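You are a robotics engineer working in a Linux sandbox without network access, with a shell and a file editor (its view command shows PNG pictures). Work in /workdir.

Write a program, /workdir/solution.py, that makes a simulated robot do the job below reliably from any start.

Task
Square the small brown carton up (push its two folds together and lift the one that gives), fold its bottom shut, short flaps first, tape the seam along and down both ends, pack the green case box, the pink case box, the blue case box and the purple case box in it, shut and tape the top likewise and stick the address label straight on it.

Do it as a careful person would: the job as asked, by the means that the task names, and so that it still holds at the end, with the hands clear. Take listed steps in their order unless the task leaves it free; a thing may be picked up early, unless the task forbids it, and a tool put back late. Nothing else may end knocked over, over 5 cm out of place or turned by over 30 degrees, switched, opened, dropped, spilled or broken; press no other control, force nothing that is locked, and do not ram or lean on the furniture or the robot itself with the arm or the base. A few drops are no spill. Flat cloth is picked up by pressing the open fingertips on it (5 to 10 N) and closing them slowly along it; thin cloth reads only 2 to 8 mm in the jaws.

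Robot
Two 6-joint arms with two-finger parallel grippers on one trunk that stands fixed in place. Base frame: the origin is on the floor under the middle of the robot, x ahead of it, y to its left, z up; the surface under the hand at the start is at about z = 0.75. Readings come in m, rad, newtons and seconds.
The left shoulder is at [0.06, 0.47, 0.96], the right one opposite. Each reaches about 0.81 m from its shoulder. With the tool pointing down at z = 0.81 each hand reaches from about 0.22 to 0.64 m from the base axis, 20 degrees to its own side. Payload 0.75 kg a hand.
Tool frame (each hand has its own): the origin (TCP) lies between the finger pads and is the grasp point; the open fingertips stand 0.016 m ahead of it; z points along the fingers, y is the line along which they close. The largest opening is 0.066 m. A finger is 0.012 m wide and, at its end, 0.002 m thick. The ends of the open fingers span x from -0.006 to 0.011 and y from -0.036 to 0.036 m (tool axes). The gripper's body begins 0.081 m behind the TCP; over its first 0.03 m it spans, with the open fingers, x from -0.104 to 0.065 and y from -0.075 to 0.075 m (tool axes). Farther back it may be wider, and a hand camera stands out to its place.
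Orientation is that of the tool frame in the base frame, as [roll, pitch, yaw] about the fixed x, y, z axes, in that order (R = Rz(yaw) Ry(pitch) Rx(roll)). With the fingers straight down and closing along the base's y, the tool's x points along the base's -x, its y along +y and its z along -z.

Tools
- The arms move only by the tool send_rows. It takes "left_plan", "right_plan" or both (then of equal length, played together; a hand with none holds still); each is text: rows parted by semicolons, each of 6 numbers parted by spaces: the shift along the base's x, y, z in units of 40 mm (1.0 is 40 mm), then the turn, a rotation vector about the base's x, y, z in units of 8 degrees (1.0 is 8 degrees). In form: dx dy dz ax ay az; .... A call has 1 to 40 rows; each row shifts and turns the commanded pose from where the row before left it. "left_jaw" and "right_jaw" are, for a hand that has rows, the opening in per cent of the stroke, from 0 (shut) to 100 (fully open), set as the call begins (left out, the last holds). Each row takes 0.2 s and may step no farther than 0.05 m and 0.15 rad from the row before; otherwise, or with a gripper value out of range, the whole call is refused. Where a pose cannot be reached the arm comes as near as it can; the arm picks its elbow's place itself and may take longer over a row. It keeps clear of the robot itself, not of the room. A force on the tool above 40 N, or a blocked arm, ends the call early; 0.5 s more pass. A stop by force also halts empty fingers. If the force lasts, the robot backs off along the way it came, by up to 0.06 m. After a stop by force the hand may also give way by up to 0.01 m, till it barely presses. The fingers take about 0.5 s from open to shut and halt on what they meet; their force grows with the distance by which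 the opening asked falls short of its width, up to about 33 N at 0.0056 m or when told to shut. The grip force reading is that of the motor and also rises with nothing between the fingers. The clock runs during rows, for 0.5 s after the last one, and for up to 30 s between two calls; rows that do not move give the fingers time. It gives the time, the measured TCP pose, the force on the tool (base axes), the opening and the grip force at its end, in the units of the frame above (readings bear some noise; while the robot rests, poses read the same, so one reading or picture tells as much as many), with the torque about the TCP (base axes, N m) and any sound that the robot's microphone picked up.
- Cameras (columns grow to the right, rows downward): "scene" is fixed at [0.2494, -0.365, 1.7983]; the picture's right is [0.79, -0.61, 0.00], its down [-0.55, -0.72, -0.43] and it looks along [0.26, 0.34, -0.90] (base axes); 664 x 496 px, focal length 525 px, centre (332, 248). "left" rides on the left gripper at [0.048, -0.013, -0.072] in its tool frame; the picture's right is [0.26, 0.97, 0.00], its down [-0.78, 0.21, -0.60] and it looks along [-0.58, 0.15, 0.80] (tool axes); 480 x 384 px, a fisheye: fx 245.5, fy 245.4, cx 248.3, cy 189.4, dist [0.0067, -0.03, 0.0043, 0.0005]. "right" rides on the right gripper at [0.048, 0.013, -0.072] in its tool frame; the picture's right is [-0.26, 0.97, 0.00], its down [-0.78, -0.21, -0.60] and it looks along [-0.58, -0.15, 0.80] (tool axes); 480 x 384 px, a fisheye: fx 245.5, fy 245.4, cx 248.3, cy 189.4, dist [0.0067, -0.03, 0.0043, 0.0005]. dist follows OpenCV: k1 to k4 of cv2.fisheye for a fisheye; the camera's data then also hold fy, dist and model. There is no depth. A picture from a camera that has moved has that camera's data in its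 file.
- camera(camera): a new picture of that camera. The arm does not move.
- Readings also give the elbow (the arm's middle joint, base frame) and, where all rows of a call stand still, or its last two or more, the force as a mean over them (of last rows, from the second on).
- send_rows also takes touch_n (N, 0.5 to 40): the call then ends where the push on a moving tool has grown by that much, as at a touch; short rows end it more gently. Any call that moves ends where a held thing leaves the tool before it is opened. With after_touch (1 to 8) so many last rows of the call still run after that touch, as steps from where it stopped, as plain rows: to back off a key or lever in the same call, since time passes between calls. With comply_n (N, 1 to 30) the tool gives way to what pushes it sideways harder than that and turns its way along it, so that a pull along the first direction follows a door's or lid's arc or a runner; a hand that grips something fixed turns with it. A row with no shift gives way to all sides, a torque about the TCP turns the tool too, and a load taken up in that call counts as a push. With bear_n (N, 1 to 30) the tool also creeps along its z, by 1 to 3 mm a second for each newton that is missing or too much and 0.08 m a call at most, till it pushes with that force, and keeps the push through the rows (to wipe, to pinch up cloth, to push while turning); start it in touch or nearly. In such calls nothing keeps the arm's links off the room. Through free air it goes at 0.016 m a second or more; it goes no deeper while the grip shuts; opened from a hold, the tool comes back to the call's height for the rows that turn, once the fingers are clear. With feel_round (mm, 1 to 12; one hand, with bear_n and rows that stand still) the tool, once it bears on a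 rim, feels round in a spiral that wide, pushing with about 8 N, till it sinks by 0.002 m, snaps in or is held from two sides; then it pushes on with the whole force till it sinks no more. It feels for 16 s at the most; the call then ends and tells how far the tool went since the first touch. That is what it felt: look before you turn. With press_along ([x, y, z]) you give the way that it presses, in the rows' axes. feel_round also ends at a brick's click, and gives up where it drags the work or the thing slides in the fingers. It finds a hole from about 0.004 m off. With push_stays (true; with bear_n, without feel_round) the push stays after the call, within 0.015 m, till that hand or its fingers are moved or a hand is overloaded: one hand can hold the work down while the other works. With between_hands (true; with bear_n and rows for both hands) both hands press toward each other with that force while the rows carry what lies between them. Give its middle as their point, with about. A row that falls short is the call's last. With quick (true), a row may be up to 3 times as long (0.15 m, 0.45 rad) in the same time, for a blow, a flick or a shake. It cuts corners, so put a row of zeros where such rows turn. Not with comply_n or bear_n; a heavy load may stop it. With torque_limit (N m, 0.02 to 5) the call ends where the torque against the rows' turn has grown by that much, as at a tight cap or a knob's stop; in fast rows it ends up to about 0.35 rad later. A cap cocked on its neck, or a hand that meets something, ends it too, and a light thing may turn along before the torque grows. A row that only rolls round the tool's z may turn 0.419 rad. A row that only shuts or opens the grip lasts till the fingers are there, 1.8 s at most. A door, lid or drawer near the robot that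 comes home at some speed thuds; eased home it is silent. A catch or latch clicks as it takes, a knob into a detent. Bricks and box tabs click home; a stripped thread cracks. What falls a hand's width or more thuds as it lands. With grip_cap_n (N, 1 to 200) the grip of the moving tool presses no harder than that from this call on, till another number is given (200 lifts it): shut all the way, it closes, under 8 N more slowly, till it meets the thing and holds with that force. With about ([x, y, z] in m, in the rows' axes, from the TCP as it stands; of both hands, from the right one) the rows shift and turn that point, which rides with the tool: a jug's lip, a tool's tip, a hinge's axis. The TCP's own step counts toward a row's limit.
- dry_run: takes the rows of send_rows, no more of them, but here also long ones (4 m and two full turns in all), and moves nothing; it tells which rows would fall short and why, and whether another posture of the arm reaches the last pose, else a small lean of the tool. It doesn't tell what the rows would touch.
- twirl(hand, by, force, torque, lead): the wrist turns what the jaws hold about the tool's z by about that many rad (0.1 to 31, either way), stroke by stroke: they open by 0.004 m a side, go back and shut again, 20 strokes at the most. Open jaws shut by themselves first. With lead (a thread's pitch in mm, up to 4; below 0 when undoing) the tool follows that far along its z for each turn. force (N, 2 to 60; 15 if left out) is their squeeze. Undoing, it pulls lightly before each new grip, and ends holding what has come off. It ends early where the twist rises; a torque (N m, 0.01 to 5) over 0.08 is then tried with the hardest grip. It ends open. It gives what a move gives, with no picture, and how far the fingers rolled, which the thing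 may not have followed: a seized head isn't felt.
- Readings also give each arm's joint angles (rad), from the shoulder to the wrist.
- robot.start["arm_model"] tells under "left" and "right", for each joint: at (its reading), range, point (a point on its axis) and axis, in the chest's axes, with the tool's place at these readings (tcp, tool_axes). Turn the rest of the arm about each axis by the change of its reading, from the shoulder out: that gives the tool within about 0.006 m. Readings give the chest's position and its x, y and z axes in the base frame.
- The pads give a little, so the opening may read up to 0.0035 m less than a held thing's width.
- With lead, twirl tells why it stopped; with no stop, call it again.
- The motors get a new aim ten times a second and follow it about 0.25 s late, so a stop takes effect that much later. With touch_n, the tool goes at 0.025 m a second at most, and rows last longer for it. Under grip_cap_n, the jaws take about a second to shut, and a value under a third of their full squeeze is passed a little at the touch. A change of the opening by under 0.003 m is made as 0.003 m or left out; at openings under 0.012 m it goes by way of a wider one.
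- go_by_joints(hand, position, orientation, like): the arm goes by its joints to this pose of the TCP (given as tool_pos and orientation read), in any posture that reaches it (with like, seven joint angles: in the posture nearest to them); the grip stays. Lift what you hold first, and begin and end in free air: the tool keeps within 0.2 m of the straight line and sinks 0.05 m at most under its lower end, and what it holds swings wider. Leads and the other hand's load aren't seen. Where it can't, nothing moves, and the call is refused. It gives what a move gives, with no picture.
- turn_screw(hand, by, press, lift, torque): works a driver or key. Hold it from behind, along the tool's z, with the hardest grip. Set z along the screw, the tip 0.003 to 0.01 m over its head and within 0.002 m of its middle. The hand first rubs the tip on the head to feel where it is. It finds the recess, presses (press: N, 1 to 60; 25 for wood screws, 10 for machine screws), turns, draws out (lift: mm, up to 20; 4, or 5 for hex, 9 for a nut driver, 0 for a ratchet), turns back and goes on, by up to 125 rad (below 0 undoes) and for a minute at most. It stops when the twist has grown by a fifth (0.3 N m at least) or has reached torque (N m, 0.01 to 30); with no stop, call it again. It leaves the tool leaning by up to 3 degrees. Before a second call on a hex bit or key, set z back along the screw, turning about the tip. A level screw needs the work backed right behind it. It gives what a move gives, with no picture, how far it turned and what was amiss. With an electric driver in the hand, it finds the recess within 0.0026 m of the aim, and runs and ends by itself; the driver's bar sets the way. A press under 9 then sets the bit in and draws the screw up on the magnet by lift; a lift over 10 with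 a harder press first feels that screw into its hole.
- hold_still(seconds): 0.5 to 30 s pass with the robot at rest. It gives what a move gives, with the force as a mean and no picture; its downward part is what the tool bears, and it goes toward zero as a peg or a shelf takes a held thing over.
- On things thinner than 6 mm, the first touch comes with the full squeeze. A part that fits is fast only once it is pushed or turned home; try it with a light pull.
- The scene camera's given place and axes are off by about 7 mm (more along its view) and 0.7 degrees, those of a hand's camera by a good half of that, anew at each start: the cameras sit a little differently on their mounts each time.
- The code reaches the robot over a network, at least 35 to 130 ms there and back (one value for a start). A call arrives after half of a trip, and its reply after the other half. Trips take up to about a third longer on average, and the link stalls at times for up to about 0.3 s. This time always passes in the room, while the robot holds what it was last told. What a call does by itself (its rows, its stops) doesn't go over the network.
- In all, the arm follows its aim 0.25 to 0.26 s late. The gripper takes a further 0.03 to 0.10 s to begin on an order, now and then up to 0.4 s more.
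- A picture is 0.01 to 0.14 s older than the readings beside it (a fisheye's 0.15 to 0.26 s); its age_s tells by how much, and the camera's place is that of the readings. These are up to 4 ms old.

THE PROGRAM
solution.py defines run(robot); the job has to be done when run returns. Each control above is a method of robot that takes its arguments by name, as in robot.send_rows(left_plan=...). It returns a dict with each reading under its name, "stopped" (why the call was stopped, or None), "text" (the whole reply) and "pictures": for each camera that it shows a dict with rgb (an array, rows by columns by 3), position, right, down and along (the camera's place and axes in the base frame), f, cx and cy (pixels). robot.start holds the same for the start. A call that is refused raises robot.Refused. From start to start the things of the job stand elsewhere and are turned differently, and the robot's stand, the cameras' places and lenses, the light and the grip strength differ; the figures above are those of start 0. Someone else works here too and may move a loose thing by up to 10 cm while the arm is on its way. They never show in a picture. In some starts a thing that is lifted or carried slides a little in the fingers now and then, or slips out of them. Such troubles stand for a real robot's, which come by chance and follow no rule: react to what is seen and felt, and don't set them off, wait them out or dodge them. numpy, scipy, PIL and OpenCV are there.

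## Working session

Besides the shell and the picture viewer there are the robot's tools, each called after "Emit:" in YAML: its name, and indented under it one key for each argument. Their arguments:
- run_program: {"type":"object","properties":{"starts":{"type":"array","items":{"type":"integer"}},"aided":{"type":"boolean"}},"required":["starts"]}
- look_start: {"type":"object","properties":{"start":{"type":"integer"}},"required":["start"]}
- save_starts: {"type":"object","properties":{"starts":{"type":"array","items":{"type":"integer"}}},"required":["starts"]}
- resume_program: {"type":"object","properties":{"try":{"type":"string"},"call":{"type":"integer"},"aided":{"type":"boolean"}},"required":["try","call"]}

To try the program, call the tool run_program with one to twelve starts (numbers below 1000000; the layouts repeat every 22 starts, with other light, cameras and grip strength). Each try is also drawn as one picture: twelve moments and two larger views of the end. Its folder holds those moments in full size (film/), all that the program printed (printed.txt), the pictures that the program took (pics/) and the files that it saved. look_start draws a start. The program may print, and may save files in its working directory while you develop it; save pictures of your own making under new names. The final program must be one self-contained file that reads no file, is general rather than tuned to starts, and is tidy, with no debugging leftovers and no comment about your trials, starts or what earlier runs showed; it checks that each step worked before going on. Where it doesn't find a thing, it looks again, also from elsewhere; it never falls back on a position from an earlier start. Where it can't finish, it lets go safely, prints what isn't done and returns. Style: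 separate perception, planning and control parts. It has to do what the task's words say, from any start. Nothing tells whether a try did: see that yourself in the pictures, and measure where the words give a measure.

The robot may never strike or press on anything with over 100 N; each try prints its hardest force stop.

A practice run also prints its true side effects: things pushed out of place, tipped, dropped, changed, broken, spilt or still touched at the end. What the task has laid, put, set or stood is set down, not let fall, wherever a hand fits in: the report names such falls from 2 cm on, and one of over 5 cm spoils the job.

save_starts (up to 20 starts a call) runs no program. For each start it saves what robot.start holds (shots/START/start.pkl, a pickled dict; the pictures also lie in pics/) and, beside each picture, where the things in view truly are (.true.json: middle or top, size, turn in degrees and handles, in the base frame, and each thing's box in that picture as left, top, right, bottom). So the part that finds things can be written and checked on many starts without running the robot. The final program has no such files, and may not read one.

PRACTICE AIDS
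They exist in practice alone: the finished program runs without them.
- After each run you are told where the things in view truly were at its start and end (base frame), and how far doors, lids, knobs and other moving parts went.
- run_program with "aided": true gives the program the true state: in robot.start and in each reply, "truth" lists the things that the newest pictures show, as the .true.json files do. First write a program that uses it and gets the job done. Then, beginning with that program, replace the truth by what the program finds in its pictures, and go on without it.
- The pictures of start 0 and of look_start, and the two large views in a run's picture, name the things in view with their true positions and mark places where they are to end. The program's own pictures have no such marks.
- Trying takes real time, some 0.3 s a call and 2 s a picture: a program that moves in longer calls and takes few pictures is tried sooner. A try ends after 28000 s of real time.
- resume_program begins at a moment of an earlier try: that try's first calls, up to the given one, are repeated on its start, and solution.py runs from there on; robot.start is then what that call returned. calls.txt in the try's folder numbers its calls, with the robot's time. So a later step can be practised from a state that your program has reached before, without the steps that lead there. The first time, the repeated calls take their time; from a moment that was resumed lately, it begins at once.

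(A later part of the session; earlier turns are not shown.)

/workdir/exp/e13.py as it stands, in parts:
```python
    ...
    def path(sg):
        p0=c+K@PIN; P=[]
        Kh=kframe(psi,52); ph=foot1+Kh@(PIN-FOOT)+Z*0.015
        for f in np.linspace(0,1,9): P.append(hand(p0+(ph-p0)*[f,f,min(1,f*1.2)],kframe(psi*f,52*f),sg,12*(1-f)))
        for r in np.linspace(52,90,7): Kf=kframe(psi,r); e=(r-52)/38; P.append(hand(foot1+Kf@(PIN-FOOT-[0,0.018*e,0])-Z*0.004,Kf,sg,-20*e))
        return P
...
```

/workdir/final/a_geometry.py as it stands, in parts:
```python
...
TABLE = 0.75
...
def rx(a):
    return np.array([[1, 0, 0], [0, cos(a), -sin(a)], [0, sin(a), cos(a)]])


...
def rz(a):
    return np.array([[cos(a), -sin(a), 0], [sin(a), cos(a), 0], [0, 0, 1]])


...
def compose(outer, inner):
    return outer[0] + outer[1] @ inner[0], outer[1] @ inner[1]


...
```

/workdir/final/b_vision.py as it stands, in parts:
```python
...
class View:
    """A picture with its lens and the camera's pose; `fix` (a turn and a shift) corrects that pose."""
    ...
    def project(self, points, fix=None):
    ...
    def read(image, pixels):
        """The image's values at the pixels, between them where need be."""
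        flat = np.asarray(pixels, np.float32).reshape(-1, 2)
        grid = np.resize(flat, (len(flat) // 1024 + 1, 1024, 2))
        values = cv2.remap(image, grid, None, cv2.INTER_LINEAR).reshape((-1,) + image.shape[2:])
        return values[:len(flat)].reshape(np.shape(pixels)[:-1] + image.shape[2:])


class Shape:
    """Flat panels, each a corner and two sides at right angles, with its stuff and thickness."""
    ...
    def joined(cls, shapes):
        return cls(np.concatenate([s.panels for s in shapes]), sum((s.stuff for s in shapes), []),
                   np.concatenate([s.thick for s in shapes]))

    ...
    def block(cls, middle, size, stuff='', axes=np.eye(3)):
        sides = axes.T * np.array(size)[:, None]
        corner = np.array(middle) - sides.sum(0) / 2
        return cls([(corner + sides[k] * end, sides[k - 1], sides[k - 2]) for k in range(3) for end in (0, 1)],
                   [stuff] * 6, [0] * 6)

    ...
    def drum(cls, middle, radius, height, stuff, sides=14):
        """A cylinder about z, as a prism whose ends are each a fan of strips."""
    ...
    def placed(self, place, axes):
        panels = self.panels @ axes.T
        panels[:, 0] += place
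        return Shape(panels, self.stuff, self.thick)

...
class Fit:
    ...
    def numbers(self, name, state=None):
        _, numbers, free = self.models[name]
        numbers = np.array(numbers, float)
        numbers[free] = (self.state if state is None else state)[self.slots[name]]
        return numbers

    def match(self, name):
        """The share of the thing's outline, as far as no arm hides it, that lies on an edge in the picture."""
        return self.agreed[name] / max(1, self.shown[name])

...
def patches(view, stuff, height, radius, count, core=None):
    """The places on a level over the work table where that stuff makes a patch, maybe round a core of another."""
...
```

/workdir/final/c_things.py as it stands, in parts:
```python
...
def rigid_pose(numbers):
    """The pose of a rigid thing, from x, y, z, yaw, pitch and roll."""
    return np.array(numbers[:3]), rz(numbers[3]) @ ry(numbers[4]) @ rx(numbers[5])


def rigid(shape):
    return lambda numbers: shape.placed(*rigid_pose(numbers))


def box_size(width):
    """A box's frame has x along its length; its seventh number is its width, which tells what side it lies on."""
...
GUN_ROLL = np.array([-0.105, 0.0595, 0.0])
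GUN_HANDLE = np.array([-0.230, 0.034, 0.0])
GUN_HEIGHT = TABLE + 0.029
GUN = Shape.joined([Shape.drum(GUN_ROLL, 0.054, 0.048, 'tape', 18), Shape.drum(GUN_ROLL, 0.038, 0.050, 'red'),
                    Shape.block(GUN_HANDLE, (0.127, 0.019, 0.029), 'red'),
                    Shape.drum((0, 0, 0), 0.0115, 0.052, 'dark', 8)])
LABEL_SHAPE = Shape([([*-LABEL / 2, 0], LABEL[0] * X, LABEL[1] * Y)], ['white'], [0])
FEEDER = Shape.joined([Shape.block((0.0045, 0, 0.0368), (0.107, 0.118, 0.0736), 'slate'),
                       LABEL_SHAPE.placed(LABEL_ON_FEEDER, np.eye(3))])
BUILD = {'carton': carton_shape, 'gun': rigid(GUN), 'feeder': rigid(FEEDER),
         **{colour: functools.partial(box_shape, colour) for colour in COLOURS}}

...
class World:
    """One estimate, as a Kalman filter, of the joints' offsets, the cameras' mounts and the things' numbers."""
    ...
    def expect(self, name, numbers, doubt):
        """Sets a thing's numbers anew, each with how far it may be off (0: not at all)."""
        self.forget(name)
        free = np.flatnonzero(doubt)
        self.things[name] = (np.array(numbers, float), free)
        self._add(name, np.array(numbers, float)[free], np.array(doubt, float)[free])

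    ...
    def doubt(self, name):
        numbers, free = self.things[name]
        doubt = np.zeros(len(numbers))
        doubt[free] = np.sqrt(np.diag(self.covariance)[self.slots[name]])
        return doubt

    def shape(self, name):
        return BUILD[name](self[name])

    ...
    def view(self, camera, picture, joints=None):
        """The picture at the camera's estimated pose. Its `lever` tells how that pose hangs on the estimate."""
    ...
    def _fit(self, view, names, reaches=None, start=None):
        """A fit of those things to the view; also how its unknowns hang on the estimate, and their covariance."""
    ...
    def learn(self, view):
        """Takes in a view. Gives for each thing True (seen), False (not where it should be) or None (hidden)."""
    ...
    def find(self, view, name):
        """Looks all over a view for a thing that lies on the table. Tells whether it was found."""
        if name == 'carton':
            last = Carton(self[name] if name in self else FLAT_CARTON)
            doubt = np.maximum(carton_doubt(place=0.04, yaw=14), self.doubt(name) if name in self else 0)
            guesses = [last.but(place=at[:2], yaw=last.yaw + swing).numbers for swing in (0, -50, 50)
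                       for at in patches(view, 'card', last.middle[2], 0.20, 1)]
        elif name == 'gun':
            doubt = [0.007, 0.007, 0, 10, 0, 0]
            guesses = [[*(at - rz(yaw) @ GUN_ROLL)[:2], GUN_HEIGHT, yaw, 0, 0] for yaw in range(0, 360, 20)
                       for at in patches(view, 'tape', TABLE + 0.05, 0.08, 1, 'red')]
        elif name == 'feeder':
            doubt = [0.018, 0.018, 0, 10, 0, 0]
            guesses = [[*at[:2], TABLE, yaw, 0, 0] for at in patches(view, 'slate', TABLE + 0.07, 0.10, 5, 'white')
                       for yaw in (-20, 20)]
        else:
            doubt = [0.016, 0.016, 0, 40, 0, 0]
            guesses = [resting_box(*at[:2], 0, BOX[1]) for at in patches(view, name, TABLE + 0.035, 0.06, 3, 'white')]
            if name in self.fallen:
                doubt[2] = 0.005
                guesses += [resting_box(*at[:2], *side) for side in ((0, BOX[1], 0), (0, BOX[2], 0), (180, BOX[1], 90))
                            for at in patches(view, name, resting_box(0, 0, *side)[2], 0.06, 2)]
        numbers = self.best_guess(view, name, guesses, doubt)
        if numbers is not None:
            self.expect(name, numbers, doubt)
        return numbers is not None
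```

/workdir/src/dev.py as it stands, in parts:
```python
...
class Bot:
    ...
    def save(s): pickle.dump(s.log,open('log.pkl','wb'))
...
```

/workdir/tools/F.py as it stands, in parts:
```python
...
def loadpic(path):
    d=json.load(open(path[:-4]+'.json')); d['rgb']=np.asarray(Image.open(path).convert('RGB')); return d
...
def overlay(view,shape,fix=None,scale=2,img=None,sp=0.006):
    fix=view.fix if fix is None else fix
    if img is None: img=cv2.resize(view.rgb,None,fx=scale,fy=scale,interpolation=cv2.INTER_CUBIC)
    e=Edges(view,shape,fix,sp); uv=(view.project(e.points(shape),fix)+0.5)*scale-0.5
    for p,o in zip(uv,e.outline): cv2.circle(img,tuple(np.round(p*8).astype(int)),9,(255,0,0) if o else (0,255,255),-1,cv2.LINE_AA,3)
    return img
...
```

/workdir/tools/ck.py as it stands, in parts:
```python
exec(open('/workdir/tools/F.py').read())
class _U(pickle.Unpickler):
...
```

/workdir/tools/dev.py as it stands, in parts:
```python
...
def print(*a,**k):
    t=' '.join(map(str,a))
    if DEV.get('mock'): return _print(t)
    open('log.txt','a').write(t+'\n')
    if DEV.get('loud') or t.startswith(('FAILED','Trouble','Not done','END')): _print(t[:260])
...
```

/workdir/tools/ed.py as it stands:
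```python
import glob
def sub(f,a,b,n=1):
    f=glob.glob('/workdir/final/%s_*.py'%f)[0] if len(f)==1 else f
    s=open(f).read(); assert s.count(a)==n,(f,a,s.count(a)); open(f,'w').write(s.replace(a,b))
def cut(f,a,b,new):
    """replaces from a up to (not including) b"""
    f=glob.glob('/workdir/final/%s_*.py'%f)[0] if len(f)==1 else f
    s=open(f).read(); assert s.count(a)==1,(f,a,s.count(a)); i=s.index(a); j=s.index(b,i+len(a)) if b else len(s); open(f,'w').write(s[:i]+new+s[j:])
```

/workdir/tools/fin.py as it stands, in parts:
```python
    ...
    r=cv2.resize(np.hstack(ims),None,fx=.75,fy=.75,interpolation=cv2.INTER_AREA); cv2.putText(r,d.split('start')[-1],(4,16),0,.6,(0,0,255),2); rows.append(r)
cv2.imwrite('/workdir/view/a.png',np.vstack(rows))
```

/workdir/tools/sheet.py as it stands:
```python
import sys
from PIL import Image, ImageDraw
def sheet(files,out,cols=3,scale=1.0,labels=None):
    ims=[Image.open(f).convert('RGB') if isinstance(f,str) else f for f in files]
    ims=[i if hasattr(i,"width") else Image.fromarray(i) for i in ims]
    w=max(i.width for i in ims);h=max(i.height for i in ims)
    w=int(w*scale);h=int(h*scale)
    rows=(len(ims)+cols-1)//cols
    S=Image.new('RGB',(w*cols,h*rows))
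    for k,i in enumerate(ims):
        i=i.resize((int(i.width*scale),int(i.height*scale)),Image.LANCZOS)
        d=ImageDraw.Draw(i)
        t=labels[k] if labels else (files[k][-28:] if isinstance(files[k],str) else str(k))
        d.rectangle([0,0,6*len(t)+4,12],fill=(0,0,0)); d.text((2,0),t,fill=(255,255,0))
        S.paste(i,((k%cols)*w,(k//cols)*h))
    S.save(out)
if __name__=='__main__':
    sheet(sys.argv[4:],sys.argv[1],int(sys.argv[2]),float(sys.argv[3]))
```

View /workdir/runs/152_start145/film.png

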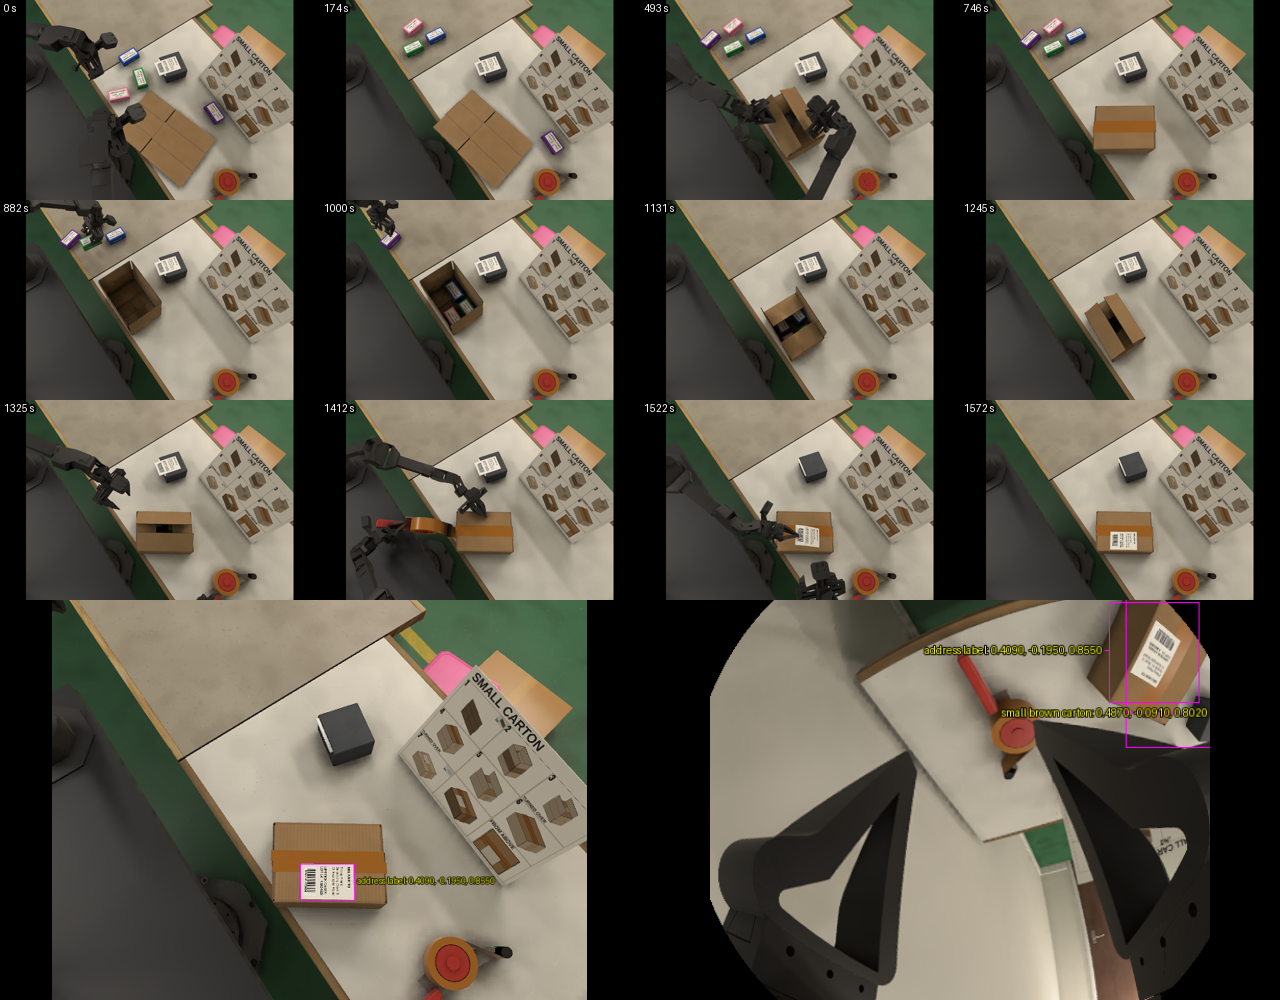

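```bash
cd /workdir && sed -n '/^def filled/,/def _slid/p' final/c_things.py; cat tools/mock_hooks.py
```

```text
def filled(view, shape):
    """The share of a red or yellowish shape's picture, as far as no finger hides it, that has such a hue."""
    pixels = np.indices(view.light.shape)[::-1, ::8, ::8].reshape(2, -1).T
    pixels = pixels[view.shows(pixels) & (view.read(view.like('dark'), pixels) < 0.5)]
    pixels = pixels[shape.cast(view.pose()[0], view.rays(pixels))[1] >= 0]
    return view.read(view.like('warm'), pixels).mean()


def mislit(view, carton):
    """How much of a view from above is lit wrongly for that carton: dim where its top should lie open to the light,
    or bright where its floor should lie in the shade."""
    pixels = np.indices(view.light.shape)[::-1, ::4, ::4].reshape(2, -1).T
    pixels = pixels[view.read(view.like('warm'), pixels) > 0.5]
    place, rays, light = view.pose()[0], view.rays(pixels), view.read(view.light, pixels)
    far, panel = carton.shape.cast(place, rays)
    depth = corners(carton.shape)[:, 2].max() - place[2] - rays[:, 2] * far
    lying = (panel >= 0) & (np.abs(carton.shape.normals[panel, 2]) > 0.95)
    return (lying & np.where(depth < 0.025, light < 0.34, (depth > 0.15) & (light > 0.45))).sum()


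def label_pose(feeder):
    return compose(rigid_pose(feeder), (LABEL_ON_FEEDER, np.eye(3)))


def label_on_feeder(view, feeder):
    """Tells whether the view shows the label on the feeder's dark top."""
    place, axes = label_pose(feeder)
    spots = [(x, y, 0) for x in np.linspace(0, 0.045, 10) for y in np.linspace(-0.03, 0.03, 13)]
    return view.read(view.like('white'), view.project(place + np.array(spots) @ axes.T)).mean() > 0.3


def box_inside(view, carton, colour):
    """Where in the open carton (along, near) a view from above shows that box, or None."""
    spots = np.array(list(itertools.product(np.arange(-0.114, 0.115, 0.004), np.arange(-0.08, 0.081, 0.004))))
    points = carton.at(0, 0, BOX[2] - SHORT_RIM) + spots @ [carton.along, carton.near]
    place, pixels = view.pose()[0], view.project(points)
    far = np.linalg.norm(points - place, axis=1)
    unhidden = view.shows(pixels) & (carton.shape.cast(place, (points - place) / far[:, None])[0] > far)
    found = spots[unhidden & (view.read(view.like(colour), pixels) > 0.5)]
    return found.mean(0) if len(found) >= 25 else None


def tape_on(view, carton, face):
    """How much tape the view shows on the carton's top or on an end wall (LEFT, RIGHT): the share of the seam that
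    it covers, or how far it reaches down. None if the place is hidden. Tape is what differs from the card beside it."""
    if face == 'top':
        line = np.array([carton.at(along, 0, TOP) for along in np.arange(-0.11, 0.111, 0.004)])
        normal = carton.up
    else:
        normal, depths = carton.out[face], np.arange(0.010, 0.085, 0.002)
        line = carton.hinges[face] + normal * CARD + carton.up * (TOP - SHORT_RIM - depths[:, None])
    across = np.array([-0.044, -0.036, 0.036, 0.044, *np.linspace(-0.017, 0.017, 8)])[:, None] * carton.near
    pixels = view.project(line[:, None] + across)
    usable = (view.shows(pixels) & (view.read(view.like('dark'), pixels) < 0.5)).all(1)
    usable &= view.read(view.like('card'), pixels[:, :4]).mean(1) > 0.4
    if unit(view.pose()[0] - line.mean(0)) @ normal < 0.25 or usable.mean() < 0.7:
        return None
    hue, light = view.read(view.hue, pixels[usable]), view.read(view.light, pixels[usable])
    contrast = (np.linalg.norm(hue[:, 4:].mean(1) - hue[:, :4].mean(1), axis=1)
                + np.maximum(0, np.log(light[:, 4:].mean(1) / light[:, :4].max(1))))
    if face == 'top':
        return (contrast > 0.15).mean()
    bare = contrast < max(0.13, 0.45 * np.median(contrast[:8]))
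    return np.r_[0, depths[usable]][np.r_[bare[:-1] & bare[1:], bare[-1], True].argmax()]


# ---- What is known -----------------------------------------------------------------------

# A wall stands to the right, no nearer than this, and at least so far beyond the tape gun.
NEAREST_WALL, WALL_BEYOND_GUN = -0.61, 0.18
JOINT_DOUBT = np.radians([1.2, 0.7, 0.9, 3.0, 2.0, 3.0])
JOINT_DRIFT = math.radians(0.05)
MOUNT_DOUBT = np.r_[np.radians([0.45] * 3), [0.004] * 3]
SCENE_DOUBT = np.r_[np.radians([0.7] * 3), [0.009] * 3]
PICTURE_DOUBT = {'left': np.r_[np.radians([0.3] * 3), [0.0015] * 3],
                 'scene': np.r_[np.radians([0.03] * 3), [0.0005] * 3]}
PICTURE_DOUBT['right'] = PICTURE_DOUBT['left']
HEAD_START = 80


class World:
    """One estimate, as a Kalman filter, of the joints' offsets, the cameras' mounts and the things' numbers."""

    def __init__(self):
        self.mean, self.covariance = np.zeros(0), np.zeros((0, 0))
        self.slots, self.things, self.whites, self.rim, self.fallen, self.wall = {}, {}, {}, None, set(), NEAREST_WALL
        self._add('scene', np.zeros(6), SCENE_DOUBT)
        for hand in HANDS:
            self._add(hand, np.zeros(12), np.r_[JOINT_DOUBT, MOUNT_DOUBT])

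    def _add(self, name, values, doubt):
        self.slots[name] = len(self.mean) + np.arange(len(values))
        self.mean = np.r_[self.mean, values]
        self.covariance = block_diag(self.covariance, np.diag(np.square(doubt)))

    def forget(self, name):
        if self.things.pop(name, None):
            kept = np.delete(np.arange(len(self.mean)), self.slots.pop(name))
            self.mean, self.covariance = self.mean[kept], self.covariance[np.ix_(kept, kept)]
            self.slots = {other: np.searchsorted(kept, slot) for other, slot in self.slots.items()}

    def expect(self, name, numbers, doubt):
        """Sets a thing's numbers anew, each with how far it may be off (0: not at all)."""
        self.forget(name)
        free = np.flatnonzero(doubt)
        self.things[name] = (np.array(numbers, float), free)
        self._add(name, np.array(numbers, float)[free], np.array(doubt, float)[free])

    def __contains__(self, name):
        return name in self.things

    def __getitem__(self, name):
        numbers, free = self.things[name]
        numbers = numbers.copy()
        numbers[free] = self.mean[self.slots[name]]
        return numbers

    def doubt(self, name):
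        numbers, free = self.things[name]
        doubt = np.zeros(len(numbers))
        doubt[free] = np.sqrt(np.diag(self.covariance)[self.slots[name]])
        return doubt

    def shape(self, name):
        return BUILD[name](self[name])

    def offsets(self, hand):
        """What has to be added to an arm's joint readings."""
        return self.mean[self.slots[hand][:6]]

    def unsure(self, hand):
        """The greatest doubt, in degrees, that is left about an arm's offsets."""
        return math.degrees(math.sqrt(np.diag(self.covariance)[self.slots[hand][:6]].max()))

    def view(self, camera, picture, joints=None):
        """The picture at the camera's estimated pose. Its `lever` tells how that pose hangs on the estimate."""
        u, _, vt = np.linalg.svd(np.column_stack([picture['right'], picture['down'], picture['along']]))
        place, axes, own = np.array(picture['position'], float), u @ vt, self.mean[self.slots[camera]]
        if camera == 'scene':
            place, axes, lever = place + own[3:], turn(own[:3]) @ axes, np.eye(6)
        else:
            read_at, read_axes = fk(camera, joints)
            (at, tool), points, joint_axes = chain(camera, joints + own[:6])
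            place = at + tool @ (read_axes.T @ (place - read_at) + own[9:])
            axes = tool @ turn(own[6:9]) @ read_axes.T @ axes
            lever = np.hstack([np.vstack([joint_axes.T, np.cross(joint_axes, place - points).T]),
                               block_diag(tool, tool)])
        view = View(picture, (place, axes), self.whites.get(camera))
        view.camera, view.lever = camera, lever
        self.whites[camera] = view.white
        if camera == 'scene':
            self.rim = table_rim(view) if self.rim is None else self.rim
            view.discount(self.rim)
        return view

    def _fit(self, view, names, reaches=None, start=None):
        """A fit of those things to the view; also how its unknowns hang on the estimate, and their covariance."""
        link = np.zeros((6, len(self.mean)))
        link[:, self.slots[view.camera]] = view.lever
        slots = np.concatenate([self.slots[name] for name in names])
        link = np.vstack([link, np.eye(len(self.mean))[slots]])
        covariance = link @ self.covariance @ link.T
        covariance[:6, :6] += np.diag(PICTURE_DOUBT[view.camera] ** 2)
        if reaches is None:
            pixels_off = view.focal[0] * math.sqrt(np.trace(covariance[:3, :3]))
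            unsure = pixels_off > 6 or max(self.doubt(name)[4:].max() for name in names) > 3.5
            reaches = ((24, 16) if unsure else ()) + (12, 8, 5, 3, 3)
        mean = np.r_[np.zeros(6), self.mean[slots]]
        models = {name: (BUILD[name], self[name], self.things[name][1]) for name in names}
        state = np.concatenate([view.fix] + [(start or {}).get(n, self[n])[self.things[n][1]] for n in names])
        return Fit(view, models, mean, covariance, reaches, state), link, covariance

    def _take(self, fit, link, before):
        gain = self.covariance @ link.T @ np.linalg.inv(before)
        self.mean = self.mean + gain @ (fit.state - fit.mean)
        self.covariance = self.covariance - gain @ (before - fit.covariance) @ gain.T

    def _slid(self, view, name):

import sys
class _Mock:
    class Refused(Exception): pass
    def __init__(s,start):
        s.start=start; s.q={h:np.delete(np.array(start[h+'_joint angles']),2) for h in HANDS}; s.cmd={h:fk(h,s.q[h]) for h in HANDS}; s.gap=dict.fromkeys(HANDS,WIDE); s.held=dict.fromkeys(HANDS,0); s.t=0; s.job=None; s.worst={}
    def reply(s):
        r={'stopped':None,'text':'','heard':'rip','time_s':s.t}
        for h in HANDS: r.update({h+'_joint angles':np.insert(s.q[h],2,0),h+'_finger_gap':s.gap[h],h+'_contact_force':[0,0,0]})
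        return r
    def note(s,key,c,lim):
        if c<lim:
            f=sys._getframe(); names=[]
            while f: names.append(f); f=f.f_back
            f=[f for f in names if isinstance(f.f_locals.get('self'),(Skill,Scout))][0]
            k='%s:%d %s'%(f.f_code.co_name,f.f_lineno,key); s.worst[k]=min(s.worst.get(k,9),c)
    def send_rows(s,**a):
        rows={h:np.array([[float(x) for x in r.split()] for r in a[h+'_plan'].split(';')]) for h in HANDS if h+'_plan' in a}
        assert len({len(r) for r in rows.values()})==1; b=s.job.body; w=s.job.world
        for h in rows:
            assert np.linalg.norm(rows[h][:,:3],axis=1).max()*.04<=.05 and np.linalg.norm(rows[h][:,3:],axis=1).max()*math.radians(8)<=.15
            if h+'_jaw' in a:
                g=a[h+'_jaw']/100*WIDE; p,R=fk(h,s.q[h])
                if g>=s.held[h]: s.held[h]=0
                if g<s.gap[h] and not s.held[h]:
                    for n,wd in [(c,.054) for c in COLOURS]+[('gun',.0216)]:
                        if n in w and g<wd<s.gap[h] and w.shape(n).distance(p[None])[0]<.021: s.held[h]=wd
                s.gap[h]=max(g,s.held[h])
        for k in range(len(rows[h])):
            for h in rows:
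                r=rows[h][k]; s.cmd[h]=(s.cmd[h][0]+r[:3]*.04,turn(r[3:]*math.radians(8))@s.cmd[h][1]); q=nearest(h,s.cmd[h],s.q[h])
                assert q is not None and np.abs(q-s.q[h]).max()<1,'jump %s %s'%(s.q[h],q)
                s.q[h]=q
            s.t+=.2
            if k%2==0:
                for h in rows:
                    balls=arm_balls(h,s.q[h],b.arms[h].balls(s.gap[h])); o=OTHER[h]
                    s.note(h[0]+' arms',gaps(balls,arm_balls(o,s.q[o],b.arms[o].balls(s.gap[o]))).min(),.004)
                    if b.arms[h].load is not None and b.arms[h].load.name in COLOURS and (w['carton'][4] or w['carton'][10]<45): s.high=max(getattr(s,'high',0),compose(s.cmd[h],b.arms[h].load.pose)[0][2]-.769)
                    s.note(h[0]+' furniture',(FURNITURE.distance(balls[:,:3])-balls[:,3]).min(),.004)
                    s.note(h[0]+' wall',(balls[:,1]-balls[:,3]).min()-w.wall,.004)
                    s.note(h[0]+' reach',.6-stretch(h,s.cmd[h]),.015); s.note(h[0]+' q5',abs(s.q[h][4])/1e3,.00012)
                    for n in w.things:
                        if n!='carton' and not (n in COLOURS+('gun',) and w.shape(n).distance(s.cmd[h][0][None])[0]<.03): s.note(h[0]+' '+n,(w.shape(n).distance(balls[:,:3])-balls[:,3]).min(),.002)
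        s.t+=.5; return s.reply()
    def go_by_joints(s,hand,position,orientation,like):
        s.cmd[hand]=(np.array(position),Rotation.from_euler('xyz',orientation).as_matrix()); s.q[hand]=nearest(hand,s.cmd[hand],np.delete(like,2)); s.t+=1.5; return s.reply()
    def hold_still(s,seconds): s.t+=seconds; return s.reply()
def mock(start,N):
    SAG[:]=0; PLAY[:]=0; PLAY_UNDER_LOAD[:]=0; STIFFNESS[:]=1e9; m=_Mock(start)
    if 'gun' not in N: c=Carton(N['carton']); N['gun']=np.array([.62,corners(c.shape)[:,1].min()-.165,GUN_HEIGHT,5,0,0])
    def look(self,camera,sought=None):
        for n in self.lying:
            if n not in self.world: self.world.expect(n,N[n],np.ones(len(N[n])))
        if not self.surveyed: self.world.wall=self.world['gun'][1]-WALL_BEYOND_GUN
        return dict.fromkeys(self.world.things,True)
    Scout.look=look; World.unsure=lambda s,h:0
    init=Job.__init__
    def init2(self,robot): init(self,robot); m.job=self
    Job.__init__=init2
    if 'mock_more' in globals(): mock_more(m)
    job=run(m)
    sys.stderr.write('%.0f '%(m.high*1e3))
    print('t%.0f n%d'%(m.t,job.body.robot.n),'; '.join('%s %.1f'%(k,v*1e3) for k,v in m.worst.items()))
def mock_more(m):
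    Skill.check_load=lambda self,*a:True
    Skill.confirm=lambda self:None
    globals()['print']=lambda *a:a[0]=='tape' or _print(*a)
    globals()['tape_on']=lambda *a:1
    globals()['print']=lambda *a:a[0].startswith('The job') or _print(*a)
    World.recognise=lambda s,v,states,sp:(0,states); Body.view=lambda s,c:None
    globals()['label_on_feeder']=lambda *a:False; globals()['fit_held']=lambda v,s,pose,*a:pose
    globals()['filled']=lambda *a:1
```

```bash
cd /workdir && cat > /tmp/a.py <<'E'
exec(open('/workdir/tools/F.py').read())
d='/workdir/runs/152_start137/pics/'
ims=[]
for n in ('381_scene','427_scene','610_scene','410_right','423_right','456_right'):
    p=loadpic(d+n+'.png'); v=View(p,(np.array(p['position']),np.column_stack([p['right'],p['down'],p['along']])))
    # top-down rectified picture at plate height
    xs=np.arange(0.75,0.33,-0.001); ys=np.arange(-0.40,-0.66,-0.001)
    for h in (0.805,):
        g=np.stack(np.broadcast_arrays(xs[:,None],ys,h),-1); im=v.read(v.rgb.astype(np.float32),v.project(g)).astype(np.uint8)
        im=cv2.resize(im,None,fx=1.9,fy=1.9,interpolation=cv2.INTER_CUBIC)
        for x in np.arange(.75,.33,-.05): r=int((.75-x)*1900); cv2.line(im,(0,r),(12,r),(255,0,0),1); cv2.putText(im,'%.2f'%x,(14,r+4),0,.4,(255,0,0))
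        for y in np.arange(-.4,-.66,-.05): r=int((-.4-y)*1900); cv2.line(im,(r,0),(r,12),(255,0,0),1); cv2.putText(im,'%.2f'%y,(r-10,24),0,.4,(255,0,0))
        ims.append(im)
    print(n,patches(v,'tape',TABLE+.05,.08,1,'red'),patches(v,'red',TABLE+.04,.06,2))
Image.fromarray(np.vstack([np.hstack(ims[:3]),np.hstack(ims[3:])])).save('/workdir/view/a.png')
E
python3 /tmp/a.py
```

```text
381_scene [] [array([ 0.48 , -0.575,  0.79 ]), array([ 0.54, -0.58,  0.79])]
427_scene [] [array([ 0.48 , -0.545,  0.79 ]), array([ 0.42 , -0.535,  0.79 ])]
610_scene [array([ 0.59, -0.53,  0.8 ])] [array([ 0.49 , -0.415,  0.79 ]), array([ 0.545, -0.44 ,  0.79 ])]
410_right [] [array([ 0.48 , -0.555,  0.79 ]), array([ 0.42 , -0.545,  0.79 ])]
423_right [] [array([ 0.46, -0.53,  0.79]), array([ 0.4 , -0.52,  0.79])]
456_right [] [array([ 0.475, -0.525,  0.79 ]), array([ 0.6 , -0.62,  0.79])]
```

View /workdir/view/a.png

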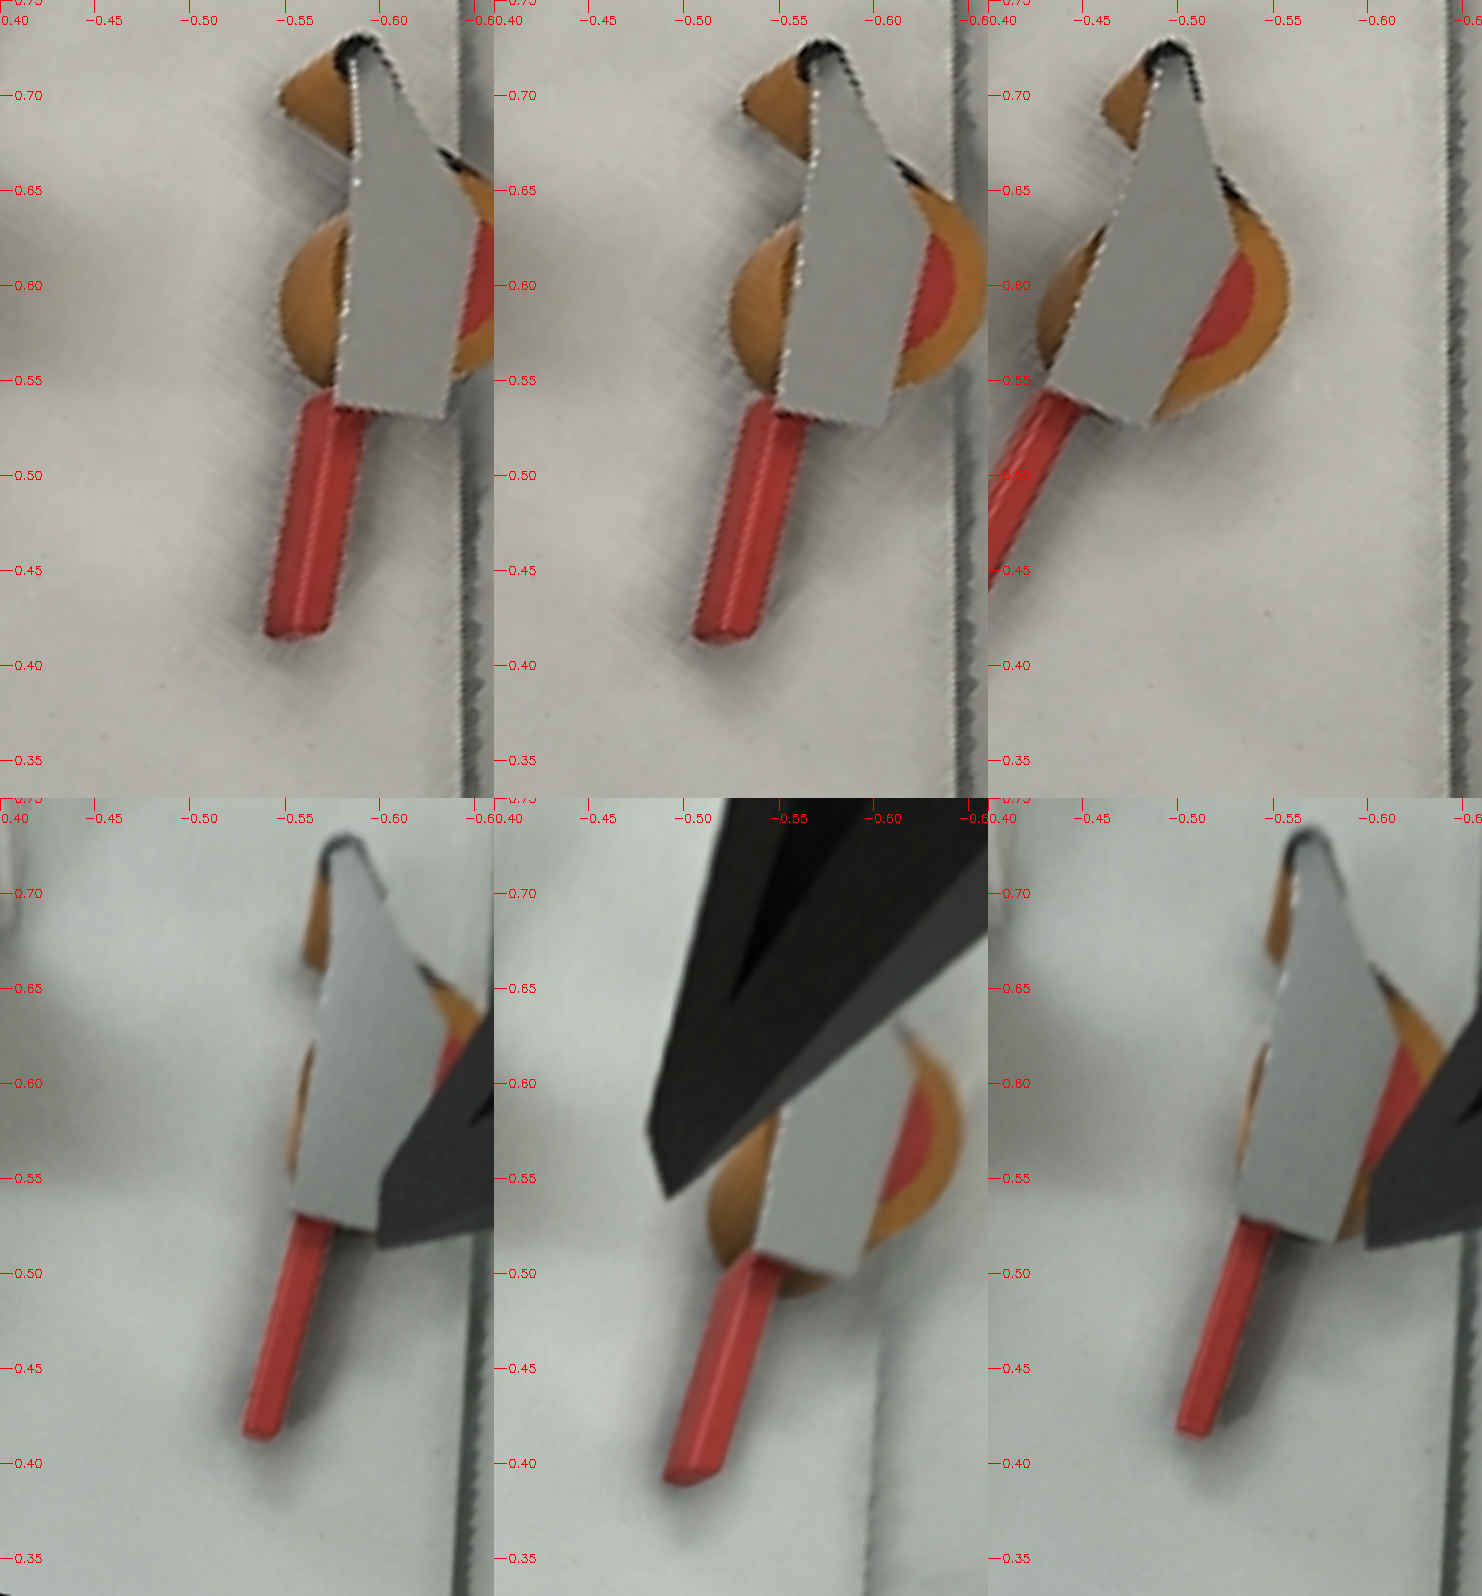

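```bash
cd /workdir && cp -r final /tmp/final_dir_152 && python3 - <<'E'
import sys
sys.path.insert(0,'tools')
from ed import *
sub('c',"""LABEL_SHAPE = Shape(""","""GUN_PLATE = Shape([([-0.180, 0.016, -0.027], 0.105 * X, 0.06 * Y), ([-0.075, 0.076, -0.027], *GUN_TAPER)], [''] * 2, [0] * 2)
LABEL_SHAPE = Shape(""".replace('*GUN_TAPER','[0.04, -0.036, 0], [-0.036, -0.04, 0]').replace("0.06 * Y), (","0.06 * Y),\n                   ("))
sub('c',"""BUILD = {'carton': carton_shape, 'gun': rigid(GUN), 'feeder': rigid(FEEDER),
""","""

def gun_shape(numbers):
    \"\"\"Rolled over, the gun shows its side plate, which is as grey as the table.\"\"\"
    return (Shape.joined([GUN, GUN_PLATE]) if numbers[5] else GUN).placed(*rigid_pose(numbers))


BUILD = {'carton': carton_shape, 'gun': gun_shape, 'feeder': lambda numbers: FEEDER.placed(*rigid_pose(numbers)),
""")
sub('c',"""def rigid(shape):
    return lambda numbers: shape.placed(*rigid_pose(numbers))


""","")
sub('c',"""                       for at in patches(view, 'tape', TABLE + 0.05, 0.08, 1, 'red')]
""","""                       for at in patches(view, 'tape', TABLE + 0.05, 0.08, 1, 'red')]
            if name in self.fallen:
                doubt[:2] = 0.014, 0.014
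                guesses += [[*(at - rz(yaw) @ rx(180) @ GUN_HANDLE)[:2], GUN_HEIGHT, yaw, 0, 180]
                            for at in patches(view, 'red', TABLE + 0.035, 0.06, 1) for yaw in range(0, 360, 20)]
""")
E
grep -n "rigid(" final/*.py; cat > /tmp/a.py <<'E'
exec(open('/workdir/tools/F.py').read())
d='/workdir/runs/152_start137/pics/'
ims=[]
for n in ('280_scene','381_scene','390_scene','427_scene','519_scene','610_scene','700_scene','790_scene','410_right','423_right','456_right','502_right'):
    p=loadpic(d+n+'.png'); w=World(); w.fallen.add('gun')
    if 'scene' in n: v=w.view('scene',p)
    else:
        v=View(p,(np.array(p['position']),np.column_stack([p['right'],p['down'],p['along']]))); v.camera='scene'; v.lever=np.eye(6)
    t=time.time(); ok=w.find(v,'gun'); t=time.time()-t
    if ok:
        r=w.learn(v); fit=w._fit(v,['gun'])[0]; print(n,r,w['gun'],'match %.2f agreed %d t%.1f'%(fit.match('gun'),fit.agreed['gun'],t))
        im=overlay(v,w.shape('gun'),scale=2); c=(v.project(compose(rigid_pose(w['gun']),(np.array([-.14,.03,0]),np.eye(3)))[0])*2)
        ims.append(cv2.getRectSubPix(im,(330,330),tuple(c)))
    else: print(n,'none',t)
ims+=[ims[0]*0]*(-len(ims)%4)
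Image.fromarray(np.vstack([np.hstack(ims[i:i+4]) for i in range(0,len(ims),4)])).save('/workdir/view/a.png')
E
python3 /tmp/a.py
```

```text
280_scene {'gun': True} [ 0.6044 -0.4782  0.779   5.6508  0.      0.    ] match 0.23 agreed 32 t3.2
381_scene none 1.7179851531982422
390_scene none 1.7213444709777832
427_scene none 1.6074531078338623
519_scene {'gun': True} [  0.7127  -0.5297   0.779  340.0275   0.     180.    ] match 0.63 agreed 107 t1.7
610_scene none 3.069535732269287
700_scene none 2.2659597396850586
790_scene none 1.696878433227539
410_right none 1.7250547409057617
423_right {'gun': True} [  0.6966  -0.5729   0.779  343.8846   0.     180.    ] match 0.58 agreed 68 t1.7
456_right none 1.0409321784973145
502_right none 2.15872859954834
```

View /workdir/view/a.png

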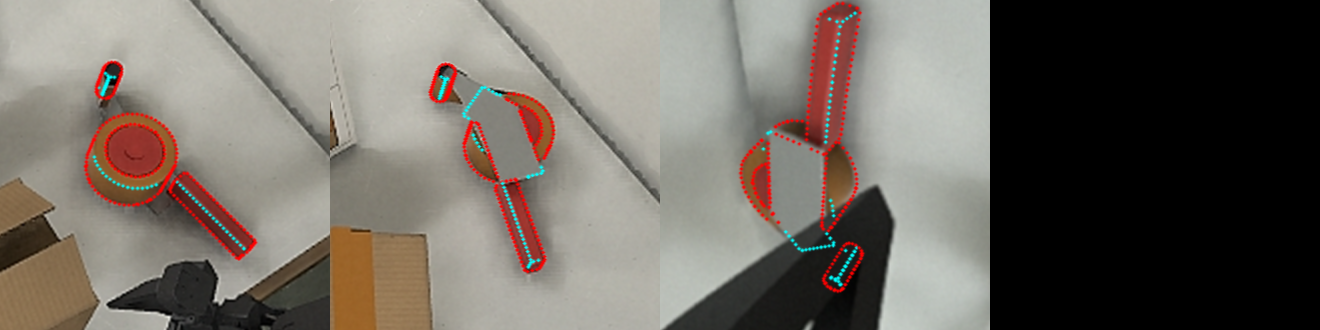

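```bash
cd /workdir && python3 - <<'E'
import sys
sys.path.insert(0,'tools')
from ed import *
cut('c',"GUN = Shape.joined(","LABEL_SHAPE = Shape(","""GUN_BODY = [Shape.drum(GUN_ROLL, 0.054, 0.048, 'tape', 18), Shape.drum(GUN_ROLL, 0.038, 0.050, 'red'),
            Shape.block(GUN_HANDLE, (0.127, 0.019, 0.029), 'red')]
GUN_PLATE = Shape([([-0.180, 0.016, -0.027], 0.105 * X, 0.06 * Y), ([-0.105, 0.006, -0.027], 0.115 * X, 0.015 * Y),
                   ([-0.075, 0.076, -0.027], [0.04, -0.036, 0], [-0.036, -0.04, 0])], [''] * 3, [0] * 3)
GUN = Shape.joined([*GUN_BODY, Shape.drum((0, 0, 0), 0.0115, 0.052, 'dark', 8)])
OVERTURNED_GUN = Shape.joined([*GUN_BODY, GUN_PLATE])
""")
sub('c',"(Shape.joined([GUN, GUN_PLATE]) if numbers[5] else GUN)","(OVERTURNED_GUN if numbers[5] else GUN)")
sub('c',"Rolled over, the gun shows its side plate, which is as grey as the table.","Overturned, the gun shows its side plate, which hides the roller and is as grey as the table.")
E
cat > /tmp/a.py <<'E'
exec(open('/workdir/tools/F.py').read())
d='/workdir/runs/152_start137/pics/'
ims=[]
for n in ('280_scene','381_scene','390_scene','427_scene','519_scene','610_scene','700_scene','790_scene','410_right','423_right','456_right','502_right'):
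    p=loadpic(d+n+'.png'); w=World(); w.fallen.add('gun')
    if 'scene' in n: v=w.view('scene',p)
    else:
        v=View(p,(np.array(p['position']),np.column_stack([p['right'],p['down'],p['along']]))); v.camera='scene'; v.lever=np.eye(6)
    t=time.time(); ok=w.find(v,'gun'); t=time.time()-t
    if ok:
        fit=w._fit(v,['gun'],(10,6,4,3))[0]; r=w.learn(v); print(n,r,w['gun'],'match %.2f agreed %d t%.1f'%(fit.match('gun'),fit.agreed['gun'],t))
        im=overlay(v,w.shape('gun'),scale=2); c=(v.project(compose(rigid_pose(w['gun']),(np.array([-.14,.03,0]),np.eye(3)))[0])*2)
        ims.append(cv2.getRectSubPix(im,(330,330),tuple(c)))
    else: print(n,'none',t)
ims+=[ims[0]*0]*(-len(ims)%4)
Image.fromarray(np.vstack([np.hstack(ims[i:i+4]) for i in range(0,len(ims),4)])).save('/workdir/view/a.png')
E
python3 /tmp/a.py
```

```text
280_scene {'gun': True} [ 0.6044 -0.4782  0.779   5.6508  0.      0.    ] match 0.77 agreed 123 t2.5
381_scene {'gun': True} [  0.7167  -0.562    0.779   -9.6228   0.     180.    ] match 0.77 agreed 92 t1.3
390_scene {'gun': True} [  0.7166  -0.5555   0.779  -10.8405   0.     180.    ] match 0.79 agreed 93 t1.2
427_scene {'gun': True} [  0.7127  -0.5351   0.779  -12.8317   0.     180.    ] match 0.60 agreed 71 t1.2
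519_scene {'gun': True} [  0.7121  -0.529    0.779  340.0597   0.     180.    ] match 0.78 agreed 94 t1.2
610_scene {'gun': True} [  0.7175  -0.477    0.779  334.2877   0.     180.    ] match 0.73 agreed 83 t2.6
700_scene none 1.210754632949829
790_scene none 1.1864604949951172
410_right none 1.3100130558013916
423_right {'gun': True} [  0.6966  -0.5732   0.779  343.8328   0.     180.    ] match 0.70 agreed 85 t1.1
456_right none 0.7940747737884521
502_right {'gun': True} [  0.7127  -0.5477   0.779  338.9936   0.     180.    ] match 0.71 agreed 86 t1.6
```

View /workdir/view/a.png

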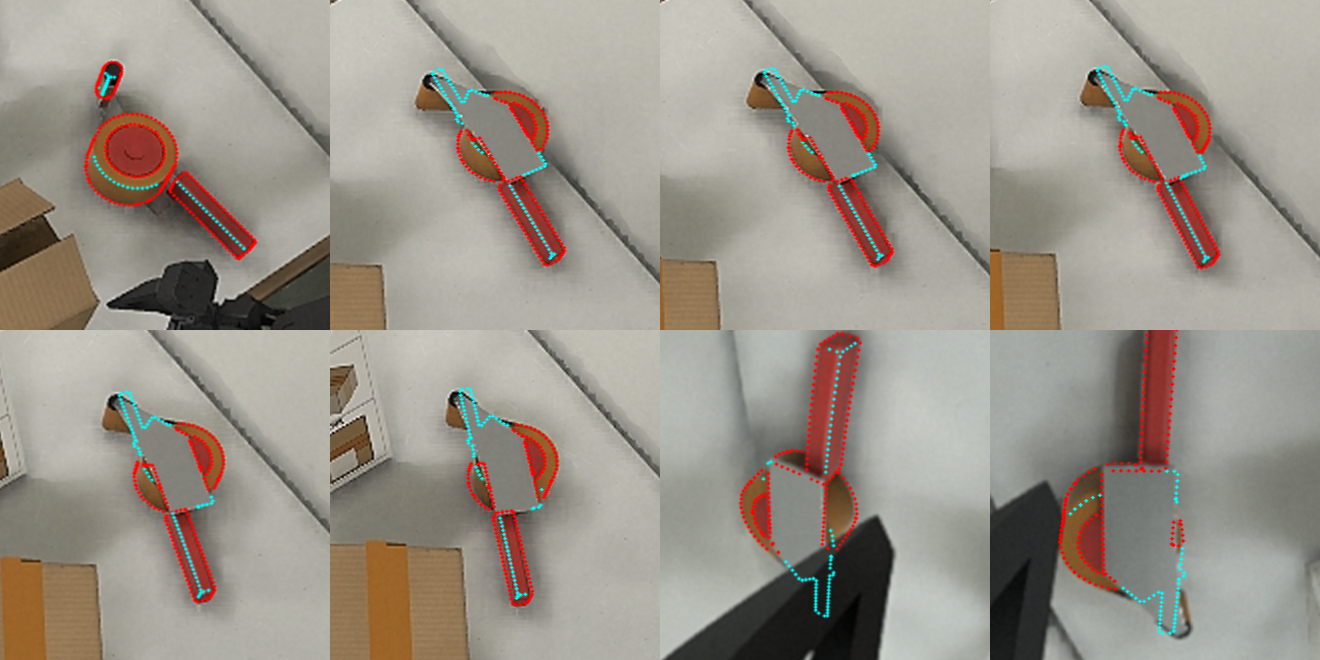

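```bash
cd /workdir && cat > /tmp/a.py <<'E'
exec(open('/workdir/tools/F.py').read())
d='/workdir/runs/152_start137/pics/'
V=[]
for n,g in (('381_scene',(.7167,-.562,-9.6)),('427_scene',(.7147,-.548,-12.8)),('519_scene',(.712,-.529,-20)),('610_scene',(.7175,-.477,-25.7)),('423_right',(.6966,-.573,-16)),('502_right',(.7127,-.5477,-21)),('410_right',(.72,-.575,-11)),('456_right',(.72,-.56,-15))):
    p=loadpic(d+n+'.png'); v=View(p,(np.array(p['position']),np.column_stack([p['right'],p['down'],p['along']]))); v.camera='scene'; v.lever=np.eye(6); V.append((v,g))
def score(P,show=False):
    global OVERTURNED_GUN
    x0,y0,y1,z,sl,xs,H=P
    pl=Shape([([x0,y0+.002,z],(xs-x0)*X,(y1-y0-.002)*Y),([x0,y0,z],rz(sl)@X*.19,rz(sl)@Y*.018),([xs,y1,z],[.04,-.036,0],[-.036,-.04,0])],['']*3,[0]*3)
    OVERTURNED_GUN=Shape.joined([*GUN_BODY,pl]); o=[]
    for v,g in V:
        w=World(); w.expect('gun',[g[0],g[1],GUN_HEIGHT+H,g[2],0,180],[.01,.01,0,6,0,0]); f=w._fit(v,['gun'],(14,10,6,4,3,3))[0]; o.append(f.match('gun'))
    if show: print(np.round(P,4),np.round(o,2))
    return np.mean(o)
P=np.array([-.183,.019,.077,-.027,-6,-.075,0]); best=score(P,1)
for rep in range(2):
  for i,s in enumerate((.003,.003,.002,.003,2,.005,.003)):
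    for sg in (1,-1):
        while True:
            Q=P.copy(); Q[i]+=sg*s; c=score(Q)
            if c>best+.002: best,P=c,Q
            else: break
  score(P,1)
E
python3 /tmp/a.py
```

```text
[-0.183  0.019  0.077 -0.027 -6.    -0.075  0.   ] [0.81 0.85 0.8  0.75 0.71 0.8  0.68 0.65]
[-0.186  0.016  0.077 -0.027 -6.    -0.075  0.   ] [0.83 0.85 0.84 0.78 0.75 0.84 0.77 0.88]
[-0.186  0.016  0.077 -0.027 -6.    -0.075  0.   ] [0.83 0.85 0.84 0.78 0.75 0.84 0.77 0.88]
```

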